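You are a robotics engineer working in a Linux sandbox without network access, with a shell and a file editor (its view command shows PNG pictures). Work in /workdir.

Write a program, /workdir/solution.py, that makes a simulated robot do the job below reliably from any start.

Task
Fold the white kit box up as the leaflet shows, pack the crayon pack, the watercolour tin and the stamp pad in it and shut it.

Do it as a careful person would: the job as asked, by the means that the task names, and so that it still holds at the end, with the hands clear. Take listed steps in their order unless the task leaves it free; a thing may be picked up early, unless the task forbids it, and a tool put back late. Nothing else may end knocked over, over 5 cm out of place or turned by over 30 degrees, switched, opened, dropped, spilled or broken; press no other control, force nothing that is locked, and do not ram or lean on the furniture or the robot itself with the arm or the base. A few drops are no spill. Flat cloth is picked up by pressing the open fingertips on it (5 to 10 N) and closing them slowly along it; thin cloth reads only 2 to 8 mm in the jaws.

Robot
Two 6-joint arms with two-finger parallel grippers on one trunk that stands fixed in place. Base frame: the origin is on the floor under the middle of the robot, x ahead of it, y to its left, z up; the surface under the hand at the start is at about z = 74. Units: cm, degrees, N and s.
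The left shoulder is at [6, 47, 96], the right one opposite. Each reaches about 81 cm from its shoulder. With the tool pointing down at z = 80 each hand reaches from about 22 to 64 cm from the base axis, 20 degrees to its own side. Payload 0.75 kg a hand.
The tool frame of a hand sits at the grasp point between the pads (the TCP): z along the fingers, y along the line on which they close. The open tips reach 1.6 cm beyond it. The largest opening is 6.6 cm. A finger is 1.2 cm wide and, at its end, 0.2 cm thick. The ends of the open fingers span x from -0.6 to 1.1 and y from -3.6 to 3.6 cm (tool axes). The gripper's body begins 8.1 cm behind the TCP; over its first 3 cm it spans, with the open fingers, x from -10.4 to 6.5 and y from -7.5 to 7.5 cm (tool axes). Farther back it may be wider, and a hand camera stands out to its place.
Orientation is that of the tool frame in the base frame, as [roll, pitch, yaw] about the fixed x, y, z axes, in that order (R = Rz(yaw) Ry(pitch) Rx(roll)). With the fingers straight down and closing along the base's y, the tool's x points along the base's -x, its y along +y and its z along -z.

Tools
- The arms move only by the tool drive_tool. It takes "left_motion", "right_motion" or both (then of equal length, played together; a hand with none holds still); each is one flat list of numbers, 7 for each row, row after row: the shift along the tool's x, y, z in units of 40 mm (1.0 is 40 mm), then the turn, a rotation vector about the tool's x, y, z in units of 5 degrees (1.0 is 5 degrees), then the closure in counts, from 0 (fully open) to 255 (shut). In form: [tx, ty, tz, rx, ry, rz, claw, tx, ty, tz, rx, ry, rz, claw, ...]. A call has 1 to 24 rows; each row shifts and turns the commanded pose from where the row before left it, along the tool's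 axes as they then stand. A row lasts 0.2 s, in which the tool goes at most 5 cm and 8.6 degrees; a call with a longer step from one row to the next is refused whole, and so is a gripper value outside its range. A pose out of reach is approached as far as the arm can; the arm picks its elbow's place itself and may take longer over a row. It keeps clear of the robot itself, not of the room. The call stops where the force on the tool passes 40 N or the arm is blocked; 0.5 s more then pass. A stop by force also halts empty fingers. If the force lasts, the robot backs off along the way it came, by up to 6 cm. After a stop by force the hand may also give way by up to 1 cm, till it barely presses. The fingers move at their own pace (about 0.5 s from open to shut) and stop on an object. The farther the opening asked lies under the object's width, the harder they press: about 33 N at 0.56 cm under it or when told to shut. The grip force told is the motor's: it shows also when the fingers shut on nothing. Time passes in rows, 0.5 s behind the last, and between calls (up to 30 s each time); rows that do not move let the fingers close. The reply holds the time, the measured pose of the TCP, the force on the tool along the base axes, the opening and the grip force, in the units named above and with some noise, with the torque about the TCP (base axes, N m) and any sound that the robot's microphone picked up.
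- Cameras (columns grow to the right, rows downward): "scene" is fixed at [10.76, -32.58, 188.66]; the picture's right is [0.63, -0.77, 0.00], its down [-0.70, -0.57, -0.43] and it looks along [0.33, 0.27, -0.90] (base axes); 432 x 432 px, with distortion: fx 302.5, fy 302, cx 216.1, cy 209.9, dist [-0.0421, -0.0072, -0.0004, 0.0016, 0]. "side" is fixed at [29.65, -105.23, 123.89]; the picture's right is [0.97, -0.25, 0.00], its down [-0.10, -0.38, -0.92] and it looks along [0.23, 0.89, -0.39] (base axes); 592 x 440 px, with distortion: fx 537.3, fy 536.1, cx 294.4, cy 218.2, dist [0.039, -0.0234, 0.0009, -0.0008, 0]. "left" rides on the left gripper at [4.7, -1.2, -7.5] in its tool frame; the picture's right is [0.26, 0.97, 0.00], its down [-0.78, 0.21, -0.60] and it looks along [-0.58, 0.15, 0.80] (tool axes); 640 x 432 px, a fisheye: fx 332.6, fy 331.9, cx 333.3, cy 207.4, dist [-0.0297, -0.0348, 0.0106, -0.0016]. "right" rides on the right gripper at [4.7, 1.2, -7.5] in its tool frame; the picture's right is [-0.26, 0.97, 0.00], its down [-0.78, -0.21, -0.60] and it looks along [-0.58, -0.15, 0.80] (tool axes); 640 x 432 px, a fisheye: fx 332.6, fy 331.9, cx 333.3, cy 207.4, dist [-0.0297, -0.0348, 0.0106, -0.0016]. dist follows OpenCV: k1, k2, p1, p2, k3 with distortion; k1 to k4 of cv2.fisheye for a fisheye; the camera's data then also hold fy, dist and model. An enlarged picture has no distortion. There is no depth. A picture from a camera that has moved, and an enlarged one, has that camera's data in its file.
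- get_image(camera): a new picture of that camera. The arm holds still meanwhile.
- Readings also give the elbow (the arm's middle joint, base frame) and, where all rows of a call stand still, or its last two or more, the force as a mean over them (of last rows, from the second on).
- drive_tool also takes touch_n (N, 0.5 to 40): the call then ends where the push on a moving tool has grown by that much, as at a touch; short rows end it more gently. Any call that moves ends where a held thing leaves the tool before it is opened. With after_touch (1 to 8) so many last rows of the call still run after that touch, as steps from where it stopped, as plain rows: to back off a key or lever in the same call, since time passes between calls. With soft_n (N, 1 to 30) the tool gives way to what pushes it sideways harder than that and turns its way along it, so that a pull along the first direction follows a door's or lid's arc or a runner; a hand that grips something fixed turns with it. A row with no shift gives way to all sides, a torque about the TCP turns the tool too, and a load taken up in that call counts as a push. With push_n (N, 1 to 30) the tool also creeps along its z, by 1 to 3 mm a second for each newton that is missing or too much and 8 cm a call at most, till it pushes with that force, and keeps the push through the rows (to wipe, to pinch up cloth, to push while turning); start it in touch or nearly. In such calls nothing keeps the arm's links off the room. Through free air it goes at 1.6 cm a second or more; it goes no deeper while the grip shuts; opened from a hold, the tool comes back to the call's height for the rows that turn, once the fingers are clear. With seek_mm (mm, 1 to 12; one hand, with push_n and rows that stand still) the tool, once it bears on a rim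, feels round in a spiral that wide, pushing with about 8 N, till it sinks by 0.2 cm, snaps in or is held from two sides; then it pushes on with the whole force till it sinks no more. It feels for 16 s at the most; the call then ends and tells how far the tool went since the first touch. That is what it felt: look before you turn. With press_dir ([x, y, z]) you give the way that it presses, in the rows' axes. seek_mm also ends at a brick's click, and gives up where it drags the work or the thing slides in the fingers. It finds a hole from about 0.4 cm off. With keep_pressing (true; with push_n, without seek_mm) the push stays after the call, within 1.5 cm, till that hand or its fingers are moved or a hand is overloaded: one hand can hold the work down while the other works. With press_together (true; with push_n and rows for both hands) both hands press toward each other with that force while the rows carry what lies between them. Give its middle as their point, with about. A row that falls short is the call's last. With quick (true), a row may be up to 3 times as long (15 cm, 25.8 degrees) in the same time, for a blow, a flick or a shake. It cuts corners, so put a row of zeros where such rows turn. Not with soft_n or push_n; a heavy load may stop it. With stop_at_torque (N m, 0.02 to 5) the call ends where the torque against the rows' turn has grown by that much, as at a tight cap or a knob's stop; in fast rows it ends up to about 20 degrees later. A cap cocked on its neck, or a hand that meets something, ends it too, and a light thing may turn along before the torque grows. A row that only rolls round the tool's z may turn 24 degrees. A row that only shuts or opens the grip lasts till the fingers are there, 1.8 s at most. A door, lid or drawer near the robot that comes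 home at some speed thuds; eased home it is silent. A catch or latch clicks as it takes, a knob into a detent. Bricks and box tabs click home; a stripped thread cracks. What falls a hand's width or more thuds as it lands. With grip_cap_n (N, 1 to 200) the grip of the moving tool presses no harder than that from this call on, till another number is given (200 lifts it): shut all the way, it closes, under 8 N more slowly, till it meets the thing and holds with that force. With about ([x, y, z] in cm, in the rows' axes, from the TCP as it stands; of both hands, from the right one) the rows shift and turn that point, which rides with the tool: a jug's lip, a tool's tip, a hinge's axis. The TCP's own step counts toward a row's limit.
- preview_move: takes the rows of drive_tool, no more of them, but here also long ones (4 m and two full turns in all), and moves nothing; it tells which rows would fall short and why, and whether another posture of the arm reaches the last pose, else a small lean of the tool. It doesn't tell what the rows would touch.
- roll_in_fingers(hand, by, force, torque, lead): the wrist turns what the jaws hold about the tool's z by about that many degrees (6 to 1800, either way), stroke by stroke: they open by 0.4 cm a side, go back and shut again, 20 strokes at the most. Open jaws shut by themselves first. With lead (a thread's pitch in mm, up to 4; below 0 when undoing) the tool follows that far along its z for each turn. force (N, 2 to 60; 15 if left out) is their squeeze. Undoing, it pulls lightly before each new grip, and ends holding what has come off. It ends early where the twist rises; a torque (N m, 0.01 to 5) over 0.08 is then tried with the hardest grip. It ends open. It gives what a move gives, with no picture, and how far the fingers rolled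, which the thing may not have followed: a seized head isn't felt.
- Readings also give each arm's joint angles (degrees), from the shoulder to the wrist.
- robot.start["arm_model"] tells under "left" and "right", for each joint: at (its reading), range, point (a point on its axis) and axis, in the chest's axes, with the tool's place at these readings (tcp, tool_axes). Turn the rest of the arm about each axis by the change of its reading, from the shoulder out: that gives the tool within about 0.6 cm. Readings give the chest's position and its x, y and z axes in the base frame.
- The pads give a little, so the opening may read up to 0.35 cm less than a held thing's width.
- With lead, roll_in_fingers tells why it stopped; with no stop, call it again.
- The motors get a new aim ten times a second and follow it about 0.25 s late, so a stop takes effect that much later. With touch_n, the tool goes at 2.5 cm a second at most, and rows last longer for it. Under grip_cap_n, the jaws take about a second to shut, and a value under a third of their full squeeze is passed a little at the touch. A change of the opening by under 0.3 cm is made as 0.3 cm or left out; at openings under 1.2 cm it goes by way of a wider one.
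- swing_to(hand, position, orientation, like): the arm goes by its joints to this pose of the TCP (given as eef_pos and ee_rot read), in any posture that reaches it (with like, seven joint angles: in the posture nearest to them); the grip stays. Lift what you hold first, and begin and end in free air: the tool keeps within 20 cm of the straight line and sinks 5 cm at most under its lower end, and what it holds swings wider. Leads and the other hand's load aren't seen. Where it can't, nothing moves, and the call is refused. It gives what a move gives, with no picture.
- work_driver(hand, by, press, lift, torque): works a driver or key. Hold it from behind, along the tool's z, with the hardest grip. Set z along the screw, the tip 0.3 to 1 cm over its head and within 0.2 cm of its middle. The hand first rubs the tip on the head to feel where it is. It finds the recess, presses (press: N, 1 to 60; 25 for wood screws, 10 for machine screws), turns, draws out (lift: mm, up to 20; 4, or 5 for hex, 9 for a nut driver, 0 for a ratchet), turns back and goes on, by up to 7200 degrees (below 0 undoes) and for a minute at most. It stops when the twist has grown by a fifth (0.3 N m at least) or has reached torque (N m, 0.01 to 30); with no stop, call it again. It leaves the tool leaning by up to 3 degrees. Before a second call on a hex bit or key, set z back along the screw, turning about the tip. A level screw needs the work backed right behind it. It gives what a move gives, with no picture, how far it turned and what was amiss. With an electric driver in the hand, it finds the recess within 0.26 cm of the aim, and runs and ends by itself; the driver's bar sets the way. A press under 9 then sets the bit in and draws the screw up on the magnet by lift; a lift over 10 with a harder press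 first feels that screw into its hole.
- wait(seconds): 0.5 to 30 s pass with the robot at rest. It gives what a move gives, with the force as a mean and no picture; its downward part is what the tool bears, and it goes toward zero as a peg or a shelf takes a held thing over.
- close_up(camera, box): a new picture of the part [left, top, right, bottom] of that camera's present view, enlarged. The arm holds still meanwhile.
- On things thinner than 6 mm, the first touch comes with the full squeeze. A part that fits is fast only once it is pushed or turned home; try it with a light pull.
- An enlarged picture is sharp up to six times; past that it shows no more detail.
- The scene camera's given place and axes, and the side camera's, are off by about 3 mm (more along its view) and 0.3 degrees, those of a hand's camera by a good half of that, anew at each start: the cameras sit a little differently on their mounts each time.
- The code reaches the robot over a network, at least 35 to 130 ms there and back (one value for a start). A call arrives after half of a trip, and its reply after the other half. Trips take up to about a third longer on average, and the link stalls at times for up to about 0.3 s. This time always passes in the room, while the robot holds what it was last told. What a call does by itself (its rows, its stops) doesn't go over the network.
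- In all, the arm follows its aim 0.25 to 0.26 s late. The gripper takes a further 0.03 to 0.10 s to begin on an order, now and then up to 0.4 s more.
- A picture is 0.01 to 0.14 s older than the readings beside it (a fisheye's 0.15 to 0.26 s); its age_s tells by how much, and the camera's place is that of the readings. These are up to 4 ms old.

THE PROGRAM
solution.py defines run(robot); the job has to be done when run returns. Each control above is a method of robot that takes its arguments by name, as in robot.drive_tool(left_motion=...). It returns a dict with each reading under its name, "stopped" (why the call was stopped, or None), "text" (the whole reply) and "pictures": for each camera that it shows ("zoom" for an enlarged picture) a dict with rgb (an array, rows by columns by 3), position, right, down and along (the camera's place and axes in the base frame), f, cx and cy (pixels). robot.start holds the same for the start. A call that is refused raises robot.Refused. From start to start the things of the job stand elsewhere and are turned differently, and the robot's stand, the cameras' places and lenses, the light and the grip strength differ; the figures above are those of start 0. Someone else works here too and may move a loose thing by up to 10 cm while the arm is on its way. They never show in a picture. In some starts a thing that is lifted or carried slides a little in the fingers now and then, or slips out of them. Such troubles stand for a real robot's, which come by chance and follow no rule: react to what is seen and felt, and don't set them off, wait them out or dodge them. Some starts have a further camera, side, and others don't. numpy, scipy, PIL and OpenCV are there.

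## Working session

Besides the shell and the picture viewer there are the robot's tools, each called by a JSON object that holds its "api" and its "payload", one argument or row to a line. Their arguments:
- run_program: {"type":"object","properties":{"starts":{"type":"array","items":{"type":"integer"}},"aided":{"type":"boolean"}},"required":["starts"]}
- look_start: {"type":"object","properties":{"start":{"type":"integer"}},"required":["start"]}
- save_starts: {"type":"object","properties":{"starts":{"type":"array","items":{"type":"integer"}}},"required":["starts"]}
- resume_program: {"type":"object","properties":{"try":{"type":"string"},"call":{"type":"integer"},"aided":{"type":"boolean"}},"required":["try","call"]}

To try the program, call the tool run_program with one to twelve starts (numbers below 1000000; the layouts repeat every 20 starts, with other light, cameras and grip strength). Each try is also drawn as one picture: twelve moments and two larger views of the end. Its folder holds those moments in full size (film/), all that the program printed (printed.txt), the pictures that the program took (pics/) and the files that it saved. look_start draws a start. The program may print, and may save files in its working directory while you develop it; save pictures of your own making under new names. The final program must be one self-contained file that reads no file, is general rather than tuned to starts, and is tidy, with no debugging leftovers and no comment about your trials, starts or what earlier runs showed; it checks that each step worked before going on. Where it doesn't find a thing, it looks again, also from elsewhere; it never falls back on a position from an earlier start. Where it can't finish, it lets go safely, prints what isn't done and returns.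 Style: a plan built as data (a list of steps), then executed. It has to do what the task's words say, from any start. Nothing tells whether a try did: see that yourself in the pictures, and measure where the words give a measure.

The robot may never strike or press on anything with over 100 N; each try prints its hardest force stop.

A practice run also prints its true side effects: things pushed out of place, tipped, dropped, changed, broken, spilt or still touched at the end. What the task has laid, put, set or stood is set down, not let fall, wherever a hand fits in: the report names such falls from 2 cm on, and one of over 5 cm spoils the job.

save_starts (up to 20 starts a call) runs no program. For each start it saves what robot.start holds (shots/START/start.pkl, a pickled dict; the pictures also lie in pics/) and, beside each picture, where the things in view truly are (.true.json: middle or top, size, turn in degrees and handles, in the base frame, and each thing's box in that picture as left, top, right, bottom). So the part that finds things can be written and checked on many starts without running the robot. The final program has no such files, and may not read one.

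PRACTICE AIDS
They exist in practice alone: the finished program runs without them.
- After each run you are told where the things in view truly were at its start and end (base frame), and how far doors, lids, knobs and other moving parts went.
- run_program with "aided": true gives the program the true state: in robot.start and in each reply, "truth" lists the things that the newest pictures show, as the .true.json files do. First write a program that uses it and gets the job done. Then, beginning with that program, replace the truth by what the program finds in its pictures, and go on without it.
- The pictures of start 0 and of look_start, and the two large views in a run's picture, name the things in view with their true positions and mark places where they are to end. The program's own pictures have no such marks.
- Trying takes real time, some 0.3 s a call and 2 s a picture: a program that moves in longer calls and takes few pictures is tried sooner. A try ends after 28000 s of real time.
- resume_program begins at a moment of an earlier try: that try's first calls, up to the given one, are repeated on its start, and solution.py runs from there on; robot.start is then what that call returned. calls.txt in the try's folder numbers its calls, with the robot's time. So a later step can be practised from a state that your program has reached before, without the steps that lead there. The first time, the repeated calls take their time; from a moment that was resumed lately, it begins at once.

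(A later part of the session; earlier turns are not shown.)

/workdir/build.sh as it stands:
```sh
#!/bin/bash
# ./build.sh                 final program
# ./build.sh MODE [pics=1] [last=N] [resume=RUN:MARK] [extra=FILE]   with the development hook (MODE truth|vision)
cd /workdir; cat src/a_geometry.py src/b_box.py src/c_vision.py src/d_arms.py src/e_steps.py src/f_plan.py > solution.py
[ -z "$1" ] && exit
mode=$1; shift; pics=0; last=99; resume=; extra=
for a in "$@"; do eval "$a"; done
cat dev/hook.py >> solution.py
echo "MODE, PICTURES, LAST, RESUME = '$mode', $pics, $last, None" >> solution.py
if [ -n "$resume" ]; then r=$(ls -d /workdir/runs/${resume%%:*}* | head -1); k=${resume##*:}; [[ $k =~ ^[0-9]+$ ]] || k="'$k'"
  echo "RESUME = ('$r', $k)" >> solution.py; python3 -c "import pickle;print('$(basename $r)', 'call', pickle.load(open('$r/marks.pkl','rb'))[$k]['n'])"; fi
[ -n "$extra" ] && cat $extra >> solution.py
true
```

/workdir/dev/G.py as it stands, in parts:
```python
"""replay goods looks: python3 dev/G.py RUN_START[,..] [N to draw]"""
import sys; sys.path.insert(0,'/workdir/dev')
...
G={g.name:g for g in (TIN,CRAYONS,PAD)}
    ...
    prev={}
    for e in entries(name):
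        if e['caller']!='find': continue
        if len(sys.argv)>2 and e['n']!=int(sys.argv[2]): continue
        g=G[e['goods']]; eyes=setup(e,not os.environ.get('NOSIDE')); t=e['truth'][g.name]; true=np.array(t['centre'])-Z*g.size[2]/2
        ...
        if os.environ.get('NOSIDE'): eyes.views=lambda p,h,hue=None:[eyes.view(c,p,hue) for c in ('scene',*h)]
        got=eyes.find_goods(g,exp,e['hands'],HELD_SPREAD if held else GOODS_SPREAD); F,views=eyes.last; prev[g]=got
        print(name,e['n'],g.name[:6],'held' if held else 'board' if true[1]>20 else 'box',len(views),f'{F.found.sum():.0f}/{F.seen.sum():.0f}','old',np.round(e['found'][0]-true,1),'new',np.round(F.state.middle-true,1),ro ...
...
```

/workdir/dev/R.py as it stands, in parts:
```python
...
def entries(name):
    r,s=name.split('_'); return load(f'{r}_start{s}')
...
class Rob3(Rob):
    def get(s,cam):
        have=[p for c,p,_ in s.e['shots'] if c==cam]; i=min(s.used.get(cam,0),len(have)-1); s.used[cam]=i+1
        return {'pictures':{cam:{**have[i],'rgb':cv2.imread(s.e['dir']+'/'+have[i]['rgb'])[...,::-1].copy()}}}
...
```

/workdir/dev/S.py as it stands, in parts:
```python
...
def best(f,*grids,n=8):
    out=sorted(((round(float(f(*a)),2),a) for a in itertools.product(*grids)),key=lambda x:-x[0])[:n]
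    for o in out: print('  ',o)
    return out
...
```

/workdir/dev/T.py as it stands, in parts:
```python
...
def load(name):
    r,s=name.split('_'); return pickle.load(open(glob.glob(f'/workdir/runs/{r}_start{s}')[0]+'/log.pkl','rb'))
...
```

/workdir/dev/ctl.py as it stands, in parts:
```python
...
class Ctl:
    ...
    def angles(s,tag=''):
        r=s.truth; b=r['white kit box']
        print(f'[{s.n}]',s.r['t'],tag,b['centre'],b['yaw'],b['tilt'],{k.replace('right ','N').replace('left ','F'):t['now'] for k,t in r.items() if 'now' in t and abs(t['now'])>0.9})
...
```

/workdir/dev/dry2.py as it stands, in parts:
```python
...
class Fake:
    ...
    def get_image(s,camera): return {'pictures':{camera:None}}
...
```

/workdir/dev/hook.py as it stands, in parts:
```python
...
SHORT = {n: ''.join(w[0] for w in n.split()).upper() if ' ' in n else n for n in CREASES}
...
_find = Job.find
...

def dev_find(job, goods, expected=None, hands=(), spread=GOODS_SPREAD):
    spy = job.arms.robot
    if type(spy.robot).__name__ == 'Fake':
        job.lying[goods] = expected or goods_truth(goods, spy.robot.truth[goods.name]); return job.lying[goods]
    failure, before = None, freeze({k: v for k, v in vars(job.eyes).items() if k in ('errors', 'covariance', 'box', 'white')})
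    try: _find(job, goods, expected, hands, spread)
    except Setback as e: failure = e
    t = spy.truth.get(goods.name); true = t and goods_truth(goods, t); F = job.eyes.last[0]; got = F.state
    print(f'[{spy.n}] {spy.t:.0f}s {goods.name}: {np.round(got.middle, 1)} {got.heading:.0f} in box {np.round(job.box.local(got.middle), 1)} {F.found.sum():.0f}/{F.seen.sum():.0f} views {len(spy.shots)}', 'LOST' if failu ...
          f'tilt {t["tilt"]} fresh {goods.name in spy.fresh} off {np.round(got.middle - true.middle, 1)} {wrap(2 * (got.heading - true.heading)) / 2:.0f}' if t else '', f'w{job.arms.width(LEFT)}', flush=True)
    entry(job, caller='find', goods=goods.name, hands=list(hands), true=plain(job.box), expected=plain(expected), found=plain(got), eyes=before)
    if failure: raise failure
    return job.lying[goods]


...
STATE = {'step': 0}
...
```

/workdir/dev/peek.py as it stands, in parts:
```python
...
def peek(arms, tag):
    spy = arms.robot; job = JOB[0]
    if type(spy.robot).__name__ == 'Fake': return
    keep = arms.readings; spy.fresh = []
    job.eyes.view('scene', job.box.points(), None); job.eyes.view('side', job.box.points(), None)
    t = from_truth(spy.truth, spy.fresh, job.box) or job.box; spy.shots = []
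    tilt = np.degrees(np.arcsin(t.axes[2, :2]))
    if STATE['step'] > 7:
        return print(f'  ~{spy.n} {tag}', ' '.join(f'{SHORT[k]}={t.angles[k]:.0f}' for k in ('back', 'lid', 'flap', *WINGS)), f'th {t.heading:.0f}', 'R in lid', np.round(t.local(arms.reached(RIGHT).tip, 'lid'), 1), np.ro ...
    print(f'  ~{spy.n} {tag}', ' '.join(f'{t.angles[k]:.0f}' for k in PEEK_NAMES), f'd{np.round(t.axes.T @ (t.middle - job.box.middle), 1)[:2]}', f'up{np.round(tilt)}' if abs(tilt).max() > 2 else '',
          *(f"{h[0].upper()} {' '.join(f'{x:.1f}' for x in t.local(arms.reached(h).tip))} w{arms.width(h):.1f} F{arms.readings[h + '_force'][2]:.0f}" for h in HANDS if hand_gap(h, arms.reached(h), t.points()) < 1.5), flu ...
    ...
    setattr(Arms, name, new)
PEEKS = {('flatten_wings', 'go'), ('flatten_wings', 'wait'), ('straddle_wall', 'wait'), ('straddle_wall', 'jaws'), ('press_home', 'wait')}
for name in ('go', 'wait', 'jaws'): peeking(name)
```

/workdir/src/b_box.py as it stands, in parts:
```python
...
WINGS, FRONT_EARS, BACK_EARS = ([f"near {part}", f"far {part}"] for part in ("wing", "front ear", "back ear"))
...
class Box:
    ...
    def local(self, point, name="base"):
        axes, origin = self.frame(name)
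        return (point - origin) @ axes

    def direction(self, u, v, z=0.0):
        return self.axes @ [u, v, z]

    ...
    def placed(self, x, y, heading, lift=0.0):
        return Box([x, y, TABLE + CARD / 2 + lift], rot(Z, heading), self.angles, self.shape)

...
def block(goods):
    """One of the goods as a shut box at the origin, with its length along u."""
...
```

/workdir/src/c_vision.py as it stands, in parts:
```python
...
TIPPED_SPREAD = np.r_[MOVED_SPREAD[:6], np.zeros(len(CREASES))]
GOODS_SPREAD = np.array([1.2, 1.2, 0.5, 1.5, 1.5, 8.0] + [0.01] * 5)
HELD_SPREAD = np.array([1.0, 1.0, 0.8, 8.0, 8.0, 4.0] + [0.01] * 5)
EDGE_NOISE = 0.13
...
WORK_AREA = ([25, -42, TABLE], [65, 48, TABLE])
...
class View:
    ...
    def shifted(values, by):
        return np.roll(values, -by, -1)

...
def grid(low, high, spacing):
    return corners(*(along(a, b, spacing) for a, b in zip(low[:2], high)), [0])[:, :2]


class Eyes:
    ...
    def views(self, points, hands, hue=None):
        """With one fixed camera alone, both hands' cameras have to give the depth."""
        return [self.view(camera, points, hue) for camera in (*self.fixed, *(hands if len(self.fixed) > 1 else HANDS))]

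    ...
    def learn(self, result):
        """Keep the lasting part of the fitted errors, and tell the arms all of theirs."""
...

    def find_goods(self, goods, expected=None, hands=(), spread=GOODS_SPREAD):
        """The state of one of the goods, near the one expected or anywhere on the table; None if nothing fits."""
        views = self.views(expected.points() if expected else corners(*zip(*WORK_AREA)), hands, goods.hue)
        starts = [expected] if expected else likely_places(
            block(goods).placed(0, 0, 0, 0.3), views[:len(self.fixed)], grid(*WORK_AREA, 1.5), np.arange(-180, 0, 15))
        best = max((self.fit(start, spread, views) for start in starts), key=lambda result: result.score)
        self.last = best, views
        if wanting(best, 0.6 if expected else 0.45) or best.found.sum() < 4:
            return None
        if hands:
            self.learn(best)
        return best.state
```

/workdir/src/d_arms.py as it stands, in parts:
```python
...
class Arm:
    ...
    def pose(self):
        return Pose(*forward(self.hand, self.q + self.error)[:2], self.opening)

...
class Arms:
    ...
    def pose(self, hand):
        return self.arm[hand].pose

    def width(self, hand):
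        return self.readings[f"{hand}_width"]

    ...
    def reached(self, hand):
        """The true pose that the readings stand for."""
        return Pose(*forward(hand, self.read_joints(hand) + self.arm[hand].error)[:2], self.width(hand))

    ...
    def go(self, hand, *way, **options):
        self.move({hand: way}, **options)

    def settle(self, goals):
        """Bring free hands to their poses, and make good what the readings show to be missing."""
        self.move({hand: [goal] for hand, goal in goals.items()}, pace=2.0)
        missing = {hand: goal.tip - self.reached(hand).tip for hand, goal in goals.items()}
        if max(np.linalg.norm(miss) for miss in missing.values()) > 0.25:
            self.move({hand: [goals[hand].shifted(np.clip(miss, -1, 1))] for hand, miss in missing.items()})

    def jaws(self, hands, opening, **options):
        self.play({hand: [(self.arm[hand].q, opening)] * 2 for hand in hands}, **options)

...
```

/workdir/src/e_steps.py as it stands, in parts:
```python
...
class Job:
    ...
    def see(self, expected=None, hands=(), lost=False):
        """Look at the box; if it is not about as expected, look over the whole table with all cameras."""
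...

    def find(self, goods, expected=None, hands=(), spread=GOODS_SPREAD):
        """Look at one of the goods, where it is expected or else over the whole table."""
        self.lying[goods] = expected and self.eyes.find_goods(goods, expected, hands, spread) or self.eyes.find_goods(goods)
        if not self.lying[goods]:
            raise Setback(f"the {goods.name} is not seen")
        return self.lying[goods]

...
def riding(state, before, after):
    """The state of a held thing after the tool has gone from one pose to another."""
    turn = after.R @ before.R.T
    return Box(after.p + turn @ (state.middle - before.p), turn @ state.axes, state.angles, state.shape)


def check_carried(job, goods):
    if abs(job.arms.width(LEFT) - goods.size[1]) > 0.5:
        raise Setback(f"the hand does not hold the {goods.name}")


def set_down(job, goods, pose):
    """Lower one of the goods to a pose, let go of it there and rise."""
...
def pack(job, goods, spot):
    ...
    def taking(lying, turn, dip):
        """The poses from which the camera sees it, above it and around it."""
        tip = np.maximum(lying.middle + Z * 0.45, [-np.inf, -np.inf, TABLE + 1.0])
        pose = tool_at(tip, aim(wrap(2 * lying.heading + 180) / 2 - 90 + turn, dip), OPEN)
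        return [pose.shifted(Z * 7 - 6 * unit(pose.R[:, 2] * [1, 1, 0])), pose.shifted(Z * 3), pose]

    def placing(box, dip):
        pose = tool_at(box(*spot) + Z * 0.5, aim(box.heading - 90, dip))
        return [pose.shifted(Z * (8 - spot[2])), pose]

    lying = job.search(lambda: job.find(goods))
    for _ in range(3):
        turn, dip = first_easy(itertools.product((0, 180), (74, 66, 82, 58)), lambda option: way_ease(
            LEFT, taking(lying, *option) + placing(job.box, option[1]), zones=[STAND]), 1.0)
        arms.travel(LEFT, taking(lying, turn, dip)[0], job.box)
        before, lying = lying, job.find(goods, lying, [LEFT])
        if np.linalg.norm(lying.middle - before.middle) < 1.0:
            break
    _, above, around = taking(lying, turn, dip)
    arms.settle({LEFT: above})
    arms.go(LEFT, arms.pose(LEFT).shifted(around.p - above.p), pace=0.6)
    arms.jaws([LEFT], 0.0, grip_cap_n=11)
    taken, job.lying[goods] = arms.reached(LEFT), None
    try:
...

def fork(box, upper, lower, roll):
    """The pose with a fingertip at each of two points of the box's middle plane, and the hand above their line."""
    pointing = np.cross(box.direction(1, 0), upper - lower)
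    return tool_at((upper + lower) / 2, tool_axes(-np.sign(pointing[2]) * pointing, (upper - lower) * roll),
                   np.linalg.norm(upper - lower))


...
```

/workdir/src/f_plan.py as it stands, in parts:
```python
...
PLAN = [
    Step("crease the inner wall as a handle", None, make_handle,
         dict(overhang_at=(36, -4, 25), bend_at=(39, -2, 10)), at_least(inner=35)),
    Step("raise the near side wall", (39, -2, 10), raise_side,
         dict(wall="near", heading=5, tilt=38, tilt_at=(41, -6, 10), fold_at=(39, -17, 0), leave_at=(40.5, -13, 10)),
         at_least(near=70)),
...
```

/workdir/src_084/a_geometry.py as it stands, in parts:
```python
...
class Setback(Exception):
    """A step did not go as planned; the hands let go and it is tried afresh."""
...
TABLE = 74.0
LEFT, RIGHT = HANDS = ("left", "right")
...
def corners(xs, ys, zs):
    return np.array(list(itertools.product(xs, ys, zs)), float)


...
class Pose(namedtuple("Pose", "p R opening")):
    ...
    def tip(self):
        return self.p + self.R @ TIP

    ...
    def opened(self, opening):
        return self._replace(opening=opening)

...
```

View /workdir/tmp/a.png

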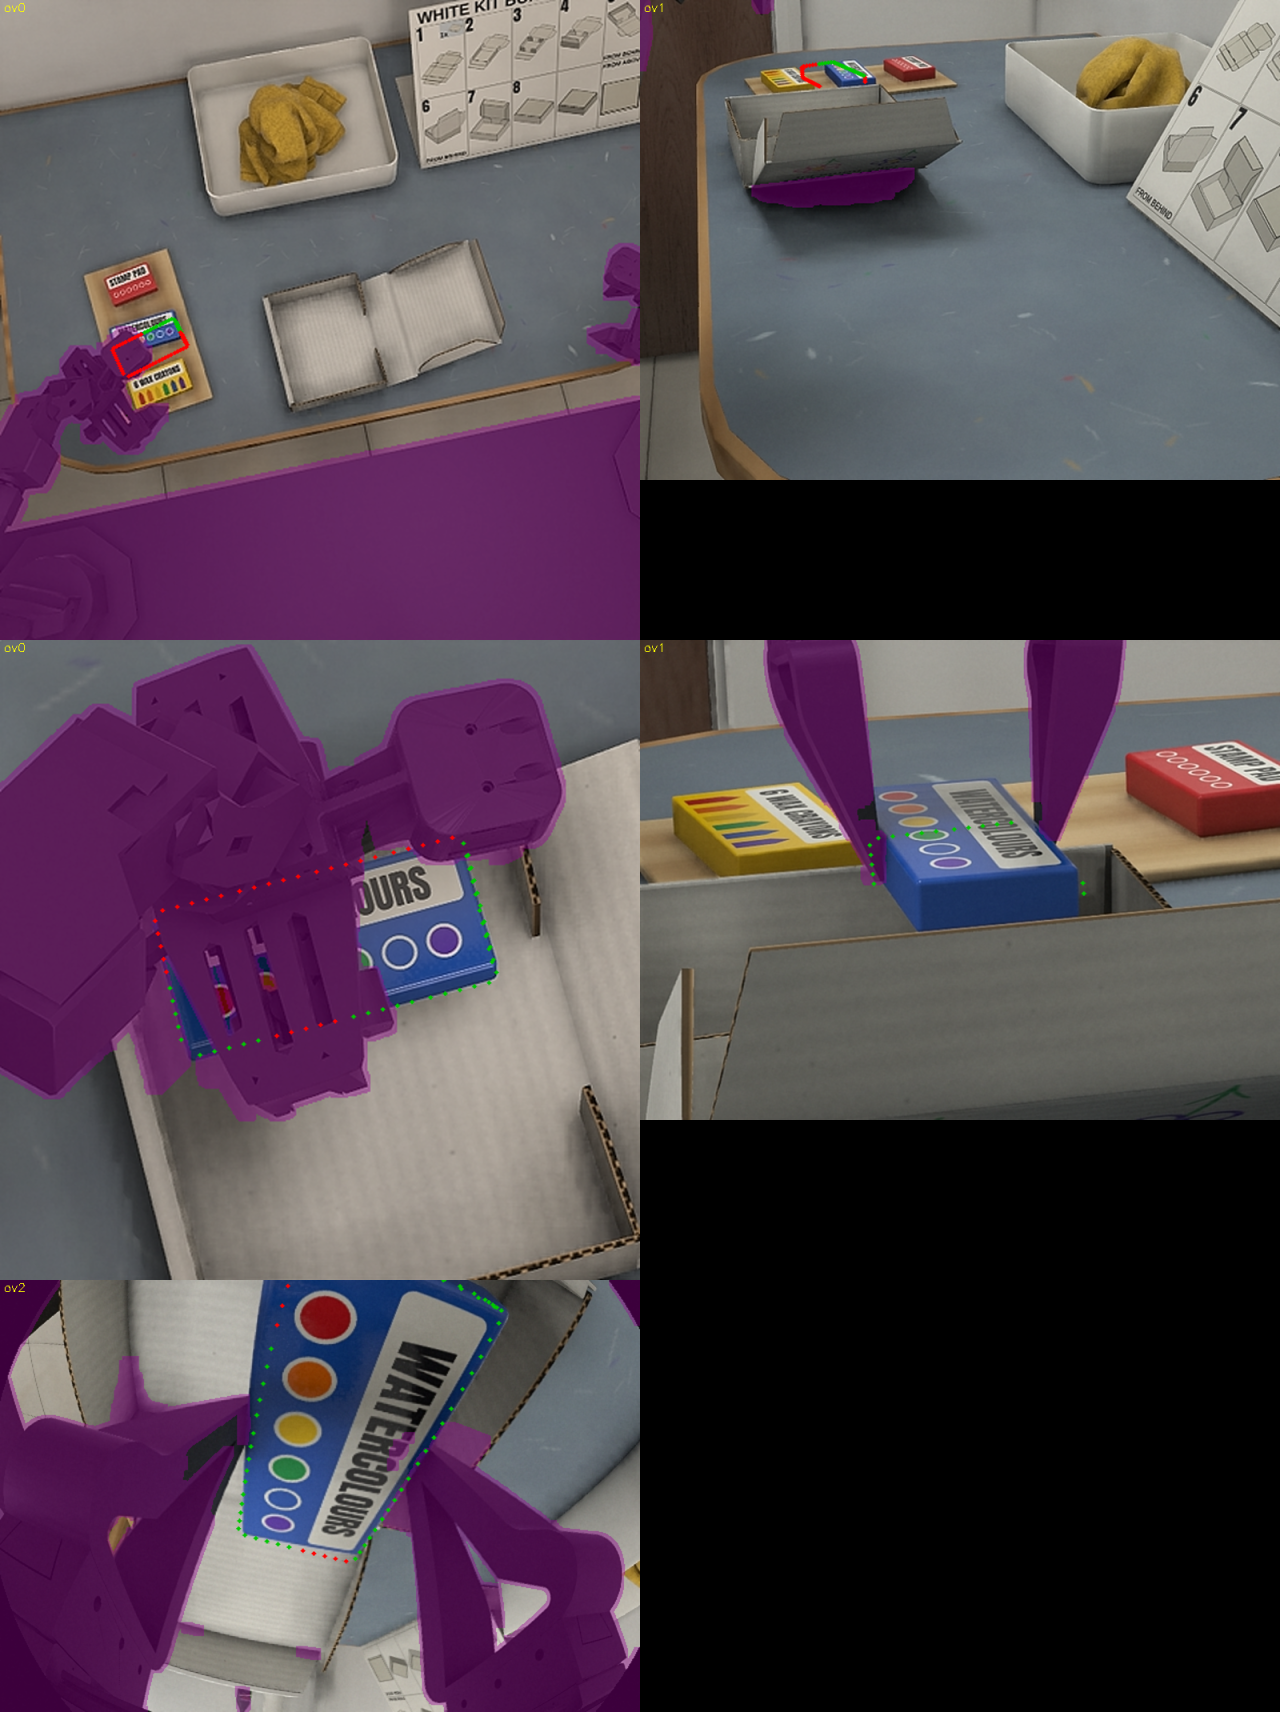

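```bash
cd /workdir && python3 - <<'E'
p='src/c_vision.py'; s=open(p).read()
s=s.replace('''            block(goods).placed(0, 0, 0, 0.3), views[:len(self.fixed)], grid(*WORK_AREA, 1.5), np.arange(-180, 0, 15))''','''            block(goods).placed(0, 0, 0, 0.3), views, grid(*WORK_AREA, 1.5), np.arange(-180, 0, 15))''')
s=s.replace('''    def find_goods(self, goods, expected=None, hands=(), spread=GOODS_SPREAD):''','''    def find_goods(self, goods, expected=None, spread=GOODS_SPREAD):''')
s=s.replace('''corners(*zip(*WORK_AREA)), hands, goods.hue)''','''corners(*zip(*WORK_AREA)), [LEFT], goods.hue)''')
s=s.replace('''        if hands:
            self.learn(best)
        return best.state''','''        if expected:
            self.learn(best)
        return best.state''')
open(p,'w').write(s)
p='src/e_steps.py'; s=open(p).read()
s=s.replace('''    def find(self, goods, expected=None, hands=(), spread=GOODS_SPREAD):''','''    def find(self, goods, expected=None, spread=GOODS_SPREAD):''')
s=s.replace("self.eyes.find_goods(goods, expected, hands, spread) or","self.eyes.find_goods(goods, expected, spread) or")
old=s[s.index("        before, lying = lying, job.find(goods, lying, [LEFT])"):s.index("def fork(")]
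new='''        before, lying = lying, job.find(goods, lying)
        if np.linalg.norm(lying.middle - before.middle) < 1.0:
            break
    arms.settle({LEFT: taking(lying, turn, dip)[1]})
    before, lying = lying, job.find(goods, lying, CLOSE_SPREAD)
    if np.linalg.norm(lying.middle - before.middle) > 2.0:
        raise Setback(f"the {goods.name} has moved")
    _, above, around = taking(lying, turn, dip)
    arms.settle({LEFT: above})
    arms.go(LEFT, arms.pose(LEFT).shifted(around.p - above.p), pace=0.6)
    if (arms.reached(LEFT).tip - around.tip)[2] > 0.7:
        raise Setback(f"a finger has landed on the {goods.name}")
    arms.jaws([LEFT], 0.0, grip_cap_n=11)
    taken, job.lying[goods] = arms.reached(LEFT), None
    check_carried(job, goods)
    try:
        arms.go(LEFT, arms.pose(LEFT).shifted(Z * 7.5), placing(job.box, dip)[0])
        check_carried(job, goods)
        box = job.see()
        carried = job.find(goods, riding(lying, taken, arms.reached(LEFT)), HELD_SPREAD)
        set_down(job, goods, placing(box, dip)[1].shifted((arms.reached(LEFT).tip - carried.middle) * [1, 1, 0]))
    except Setback:
        job.lying[goods] = None
        if arms.arm[LEFT].opening == 0 and arms.width(LEFT) > 1:
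            arms.go(LEFT, arms.pose(LEFT).shifted(Z * (TABLE + 8.6 - arms.pose(LEFT).tip[2])))
            set_down(job, goods, around.opened(0.0).shifted(Z * 0.3))
        raise
    arms.go(LEFT, arms.pose(LEFT).shifted(box.direction(0, 6)))
    job.find(goods, block(goods).placed(*box(*spot)[:2], box.heading - 90, spot[2]))


'''
s=s.replace(old,new)
open(p,'w').write(s)
p='src/c_vision.py'; s=open(p).read()
s=s.replace('''HELD_SPREAD =''','''CLOSE_SPREAD = np.array([0.5, 0.5, 0.15, 1.0, 1.0, 3.0] + [0.01] * 5)
HELD_SPREAD =''')
open(p,'w').write(s)
p='dev/hook.py'; s=open(p).read()
s=s.replace("def dev_find(job, goods, expected=None, hands=(), spread=GOODS_SPREAD):","def dev_find(job, goods, expected=None, spread=GOODS_SPREAD):").replace("_find(job, goods, expected, hands, spread)","_find(job, goods, expected, spread)").replace("goods=goods.name, hands=list(hands)","goods=goods.name, hands=[LEFT], spread=spread")
open(p,'w').write(s)
p='dev/G.py'; s=open(p).read()
s=s.replace("    for e in entries(name):\n        if e['caller']!='find': continue","    L=entries(name)\n    for i,e in enumerate(L):\n        if e['caller']!='find': continue\n        if not any(c=='left' for c,_,_ in e['shots']):\n            p=L[i-1]\n            if np.abs(p['joints']['left']-e['joints']['left']).max()>2: continue\n            e['shots']=e['shots']+[x for x in p['shots'] if x[0]=='left']")
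s=s.replace("eyes.find_goods(g,exp,e['hands'],HELD_SPREAD if held else GOODS_SPREAD)","eyes.find_goods(g,exp,e.get('spread',HELD_SPREAD if held else GOODS_SPREAD))")
s=s.replace("if len(sys.argv)>2 and","if os.environ.get('WIDE') and e['expected']: continue\n        if len(sys.argv)>2 and")
open(p,'w').write(s)
E
WIDE=1 python3 dev/G.py 090_9,090_13,090_16,089_13,089_19; NOSIDE=1 WIDE=1 python3 dev/G.py 090_9,090_13,090_16,089_13,089_19
```

```text
090_9 716 crayon board 3 19/23 old [-0.4  0.  -0.3] new [ 0.2 -0.  -0.2] 1 
090_13 724 waterc board 3 26/35 old [-0.6  0.2  0.6] new [-0.1  0.3 -0.7] 0 
090_9 716 crayon board 2 17/20 old [-0.4  0.  -0.3] new [ 0.3 -0.3  0.7] 1 
090_13 724 waterc board 2 21/29 old [-0.6  0.2  0.6] new [-0.2  0.2 -0.7] 0 
```

```bash
cd /workdir && python3 - <<'E'
p='dev/G.py'; s=open(p).read()
s=s.replace("            if np.abs(p['joints']['left']-e['joints']['left']).max()>2: continue\n","            if np.abs(p['joints']['left']-e['joints']['left']).max()>8: continue\n            e['readings']=p['readings']\n")
open(p,'w').write(s)
E
WIDE=1 python3 dev/G.py 090_9,090_13,090_16,089_13,089_19; python3 - <<'E'
import pickle,numpy as np
L=pickle.load(open('/workdir/runs/090_start13/log.pkl','rb'))
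for e in L:
    if 670<e['n']<700: print(e['n'],e['caller'],e['joints']['left'].round(),[c for c,_,_ in e['shots']])
E
```

```text
090_9 657 waterc board 3 25/36 old [-0.1 -0.4  1. ] new [ 0.1  0.1 -0.5] 0 
090_9 716 crayon board 3 19/23 old [-0.4  0.  -0.3] new [ 0.2 -0.  -0.1] 1 
090_13 692 waterc board 3 19/26 old [-3.4 -0.4  0.2] new [ 0.1  0.3 -1.4] -2 
090_13 724 waterc board 3 26/35 old [-0.6  0.2  0.6] new [-0.1  0.3 -0.7] 0 
090_16 631 waterc board 3 23/29 old [-0.2 -0.5 -0.5] new [-0.2 -0.6 -0.1] 2 
089_13 789 waterc board 3 19/25 old [-0.7  0.1  0.8] new [ 0.1  0.3 -1.4] -2 
089_19 636 waterc board 3 25/33 old [ 0.4 -0.4 -0.2] new [ 0.5 -0.2 -0.4] -2 
678 flatten_wings [ 55.  55.  69.  44.  26. -69.] ['scene', 'side', 'left', 'right']
688 carry_out [ 26. -22. 135.  24.  42. -53.] ['scene', 'side', 'left', 'right']
692 find [ 25. -22. 135.  27.  44. -53.] ['scene', 'side']
696 find [  9.  13. 121.  18.  40. -82.] ['scene', 'side', 'left']
```

```bash
cd /workdir && sed -i 's/^GOODS_SPREAD = np.array(\[1.2, 1.2, 0.5,/GOODS_SPREAD = np.array([1.2, 1.2, 0.2,/' src/c_vision.py && python3 dev/G.py 090_9,090_13,089_19 | grep -v held
```

```text
090_9 657 waterc board 3 25/36 old [-0.1 -0.4  1. ] new [ 0.1  0.  -0.3] 0 
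090_9 661 waterc board 3 35/36 old [-0.1 -0.4  0.8] new [-0.1  0.1 -0.4] 0 
090_9 681 waterc box 3 23/23 old [ 0.   0.1 -0.4] new [0. 0. 0.] 0 
090_9 693 crayon board 3 27/27 old [-0.1 -0.4  1. ] new [-0.  -0.3  0.4] 0 
090_9 716 crayon board 3 19/23 old [-0.4  0.  -0.3] new [ 0.2 -0.  -0.1] 1 
090_9 720 crayon board 3 24/25 old [-0.1  0.  -0.1] new [-0.1  0.  -0.1] 0 
090_9 740 crayon box 3 26/26 old [0.1 0.1 0.1] new [0.1 0.1 0. ] 0 
090_9 752 stamp  board 3 33/34 old [-0.1 -0.  -0.2] new [-0.1  0.  -0.2] 0 
090_9 773 stamp  box 3 25/25 old [ 0.1  0.1 -0.4] new [ 0.2  0.1 -0.1] 0 
090_13 692 waterc board 3 23/29 old [-3.4 -0.4  0.2] new [-1.   0.3 -0.6] 2 
090_13 696 waterc board 3 34/34 old [-0.7 -0.1  0.1] new [-0.6  0.1 -0.5] 1 
090_13 700 waterc board 3 33/33 old [-0.7 -0.1  0.1] new [-0.6  0.  -0.3] 0 
090_13 724 waterc board 3 26/36 old [-0.6  0.2  0.6] new [-0.4  0.2 -0.6] 1 
090_13 728 waterc board 3 37/37 old [-0.7 -0.   0.1] new [-0.6  0.1 -0.4] 1 
090_13 748 waterc box 3 24/24 old [-0.4  0.1 -0.7] new [-0.6  0.1 -0. ] 1 
090_13 760 crayon board 3 28/28 old [-0.7 -0.1  0.1] new [-0.7 -0.1  0.1] -1 
090_13 780 crayon box 3 24/24 old [-0.4  0.1 -0.1] new [-0.4  0.1 -0.1] 0 
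090_13 792 stamp  board 3 39/39 old [-0.7  0.  -0.3] new [-0.7  0.  -0.3] 0 
090_13 813 stamp  box 3 24/24 old [-0.2  0.2 -0.6] new [-0.3  0.2 -0.2] 1 
089_19 636 waterc board 3 25/33 old [ 0.4 -0.4 -0.2] new [ 0.5 -0.5 -0.3] -2 
089_19 640 waterc board 3 37/37 old [ 0.4 -0.8 -0.2] new [ 0.4 -0.7 -0.3] -1 
089_19 659 waterc box 3 24/24 old [ 0.2 -0.4 -0.5] new [ 0.2 -0.5 -0.1] -1 
089_19 671 crayon board 3 35/35 old [ 0.4 -0.7 -0.2] new [ 0.4 -0.6 -0.3] -1 
089_19 690 crayon box 3 24/24 old [ 0.2 -0.6 -0.1] new [ 0.2 -0.6 -0.1] -1 
089_19 702 stamp  board 3 31/31 old [ 0.4 -0.8 -0.3] new [ 0.4 -0.8 -0.2] -2 
089_19 721 stamp  box 3 30/30 old [ 0.2 -0.5 -0.2] new [ 0.2 -0.6 -0.2] -1 
```

```bash
cd /workdir && python3 - <<'E'
p='dev/peek.py'; s=open(p).read()
s=s.replace('''    keep = arms.readings; spy.fresh = []
''','''    keep = arms.readings; spy.fresh = []
    if 15 <= STATE['step'] <= 17:
        g = PLAN[STATE['step']].settings['goods']; before = np.array(spy.truth[g.name]['centre'])
        if tag == 'jaws': spy.get_image(camera='left'); spy.shots = []
        return print(f'  ~{spy.n} {tag} moved', np.round(spy.truth[g.name]['centre'] - before, 1), 'e', np.round(arms.reached(LEFT).tip - arms.pose(LEFT).tip, 1), f'z {arms.reached(LEFT).tip[2]:.1f} w{arms.width(LEFT)}', np.round(arms.readings['left_force']), flush=True)
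''')
s=s.replace('''    if STATE['step'] > 7:
''','''    if STATE['step'] == 18:
        return print(f'  ~{spy.n} {tag}', ' '.join(f'{SHORT[k]}={t.angles[k]:.0f}' for k in ('back', 'lid', 'flap', *WINGS, *BACK_EARS)), 'L', np.round(t.local(arms.reached(LEFT).tip), 1), 'e', np.round(arms.reached(LEFT).tip - arms.pose(LEFT).tip, 1), np.round(arms.readings['left_force']), flush=True)
    if STATE['step'] > 7:
''')
s=s.replace("PEEKS = {('flatten_wings', 'go'), ('flatten_wings', 'wait'), ('straddle_wall', 'wait'), ('straddle_wall', 'jaws'), ('press_home', 'wait')}","PEEKS = {('flatten_wings', 'wait'), ('straddle_wall', 'jaws'), ('pack', 'jaws'), ('shut_lid', 'go')}")
open(p,'w').write(s)
E
./build.sh vision && timeout 500 python3 dev/dry2.py 3 | tail -5; ./build.sh vision pics=1 extra=dev/peek.py
```

```text
   -> [38.5  2.  74.1] th 2 up [0. 0.] front=90 top=82 inner=97 back=14 lid=8 flap=67 near=89 NFE=90 NBE=92 NW=100 far=89 FFE=90 FBE=92 FW=100 877
== shut the lid
   -> [38.5  2.  74.1] th 2 up [0. 0.] front=90 top=82 inner=97 back=88 lid=93 flap=87 near=89 NFE=90 NBE=92 NW=100 far=89 FFE=90 FBE=92 FW=100 955
END [38.5  2.  74.1] th 2 up [0. 0.] front=90 top=82 inner=97 back=88 lid=93 flap=87 near=89 NFE=90 NBE=92 NW=100 far=89 FFE=90 FBE=92 FW=100 real 9
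```

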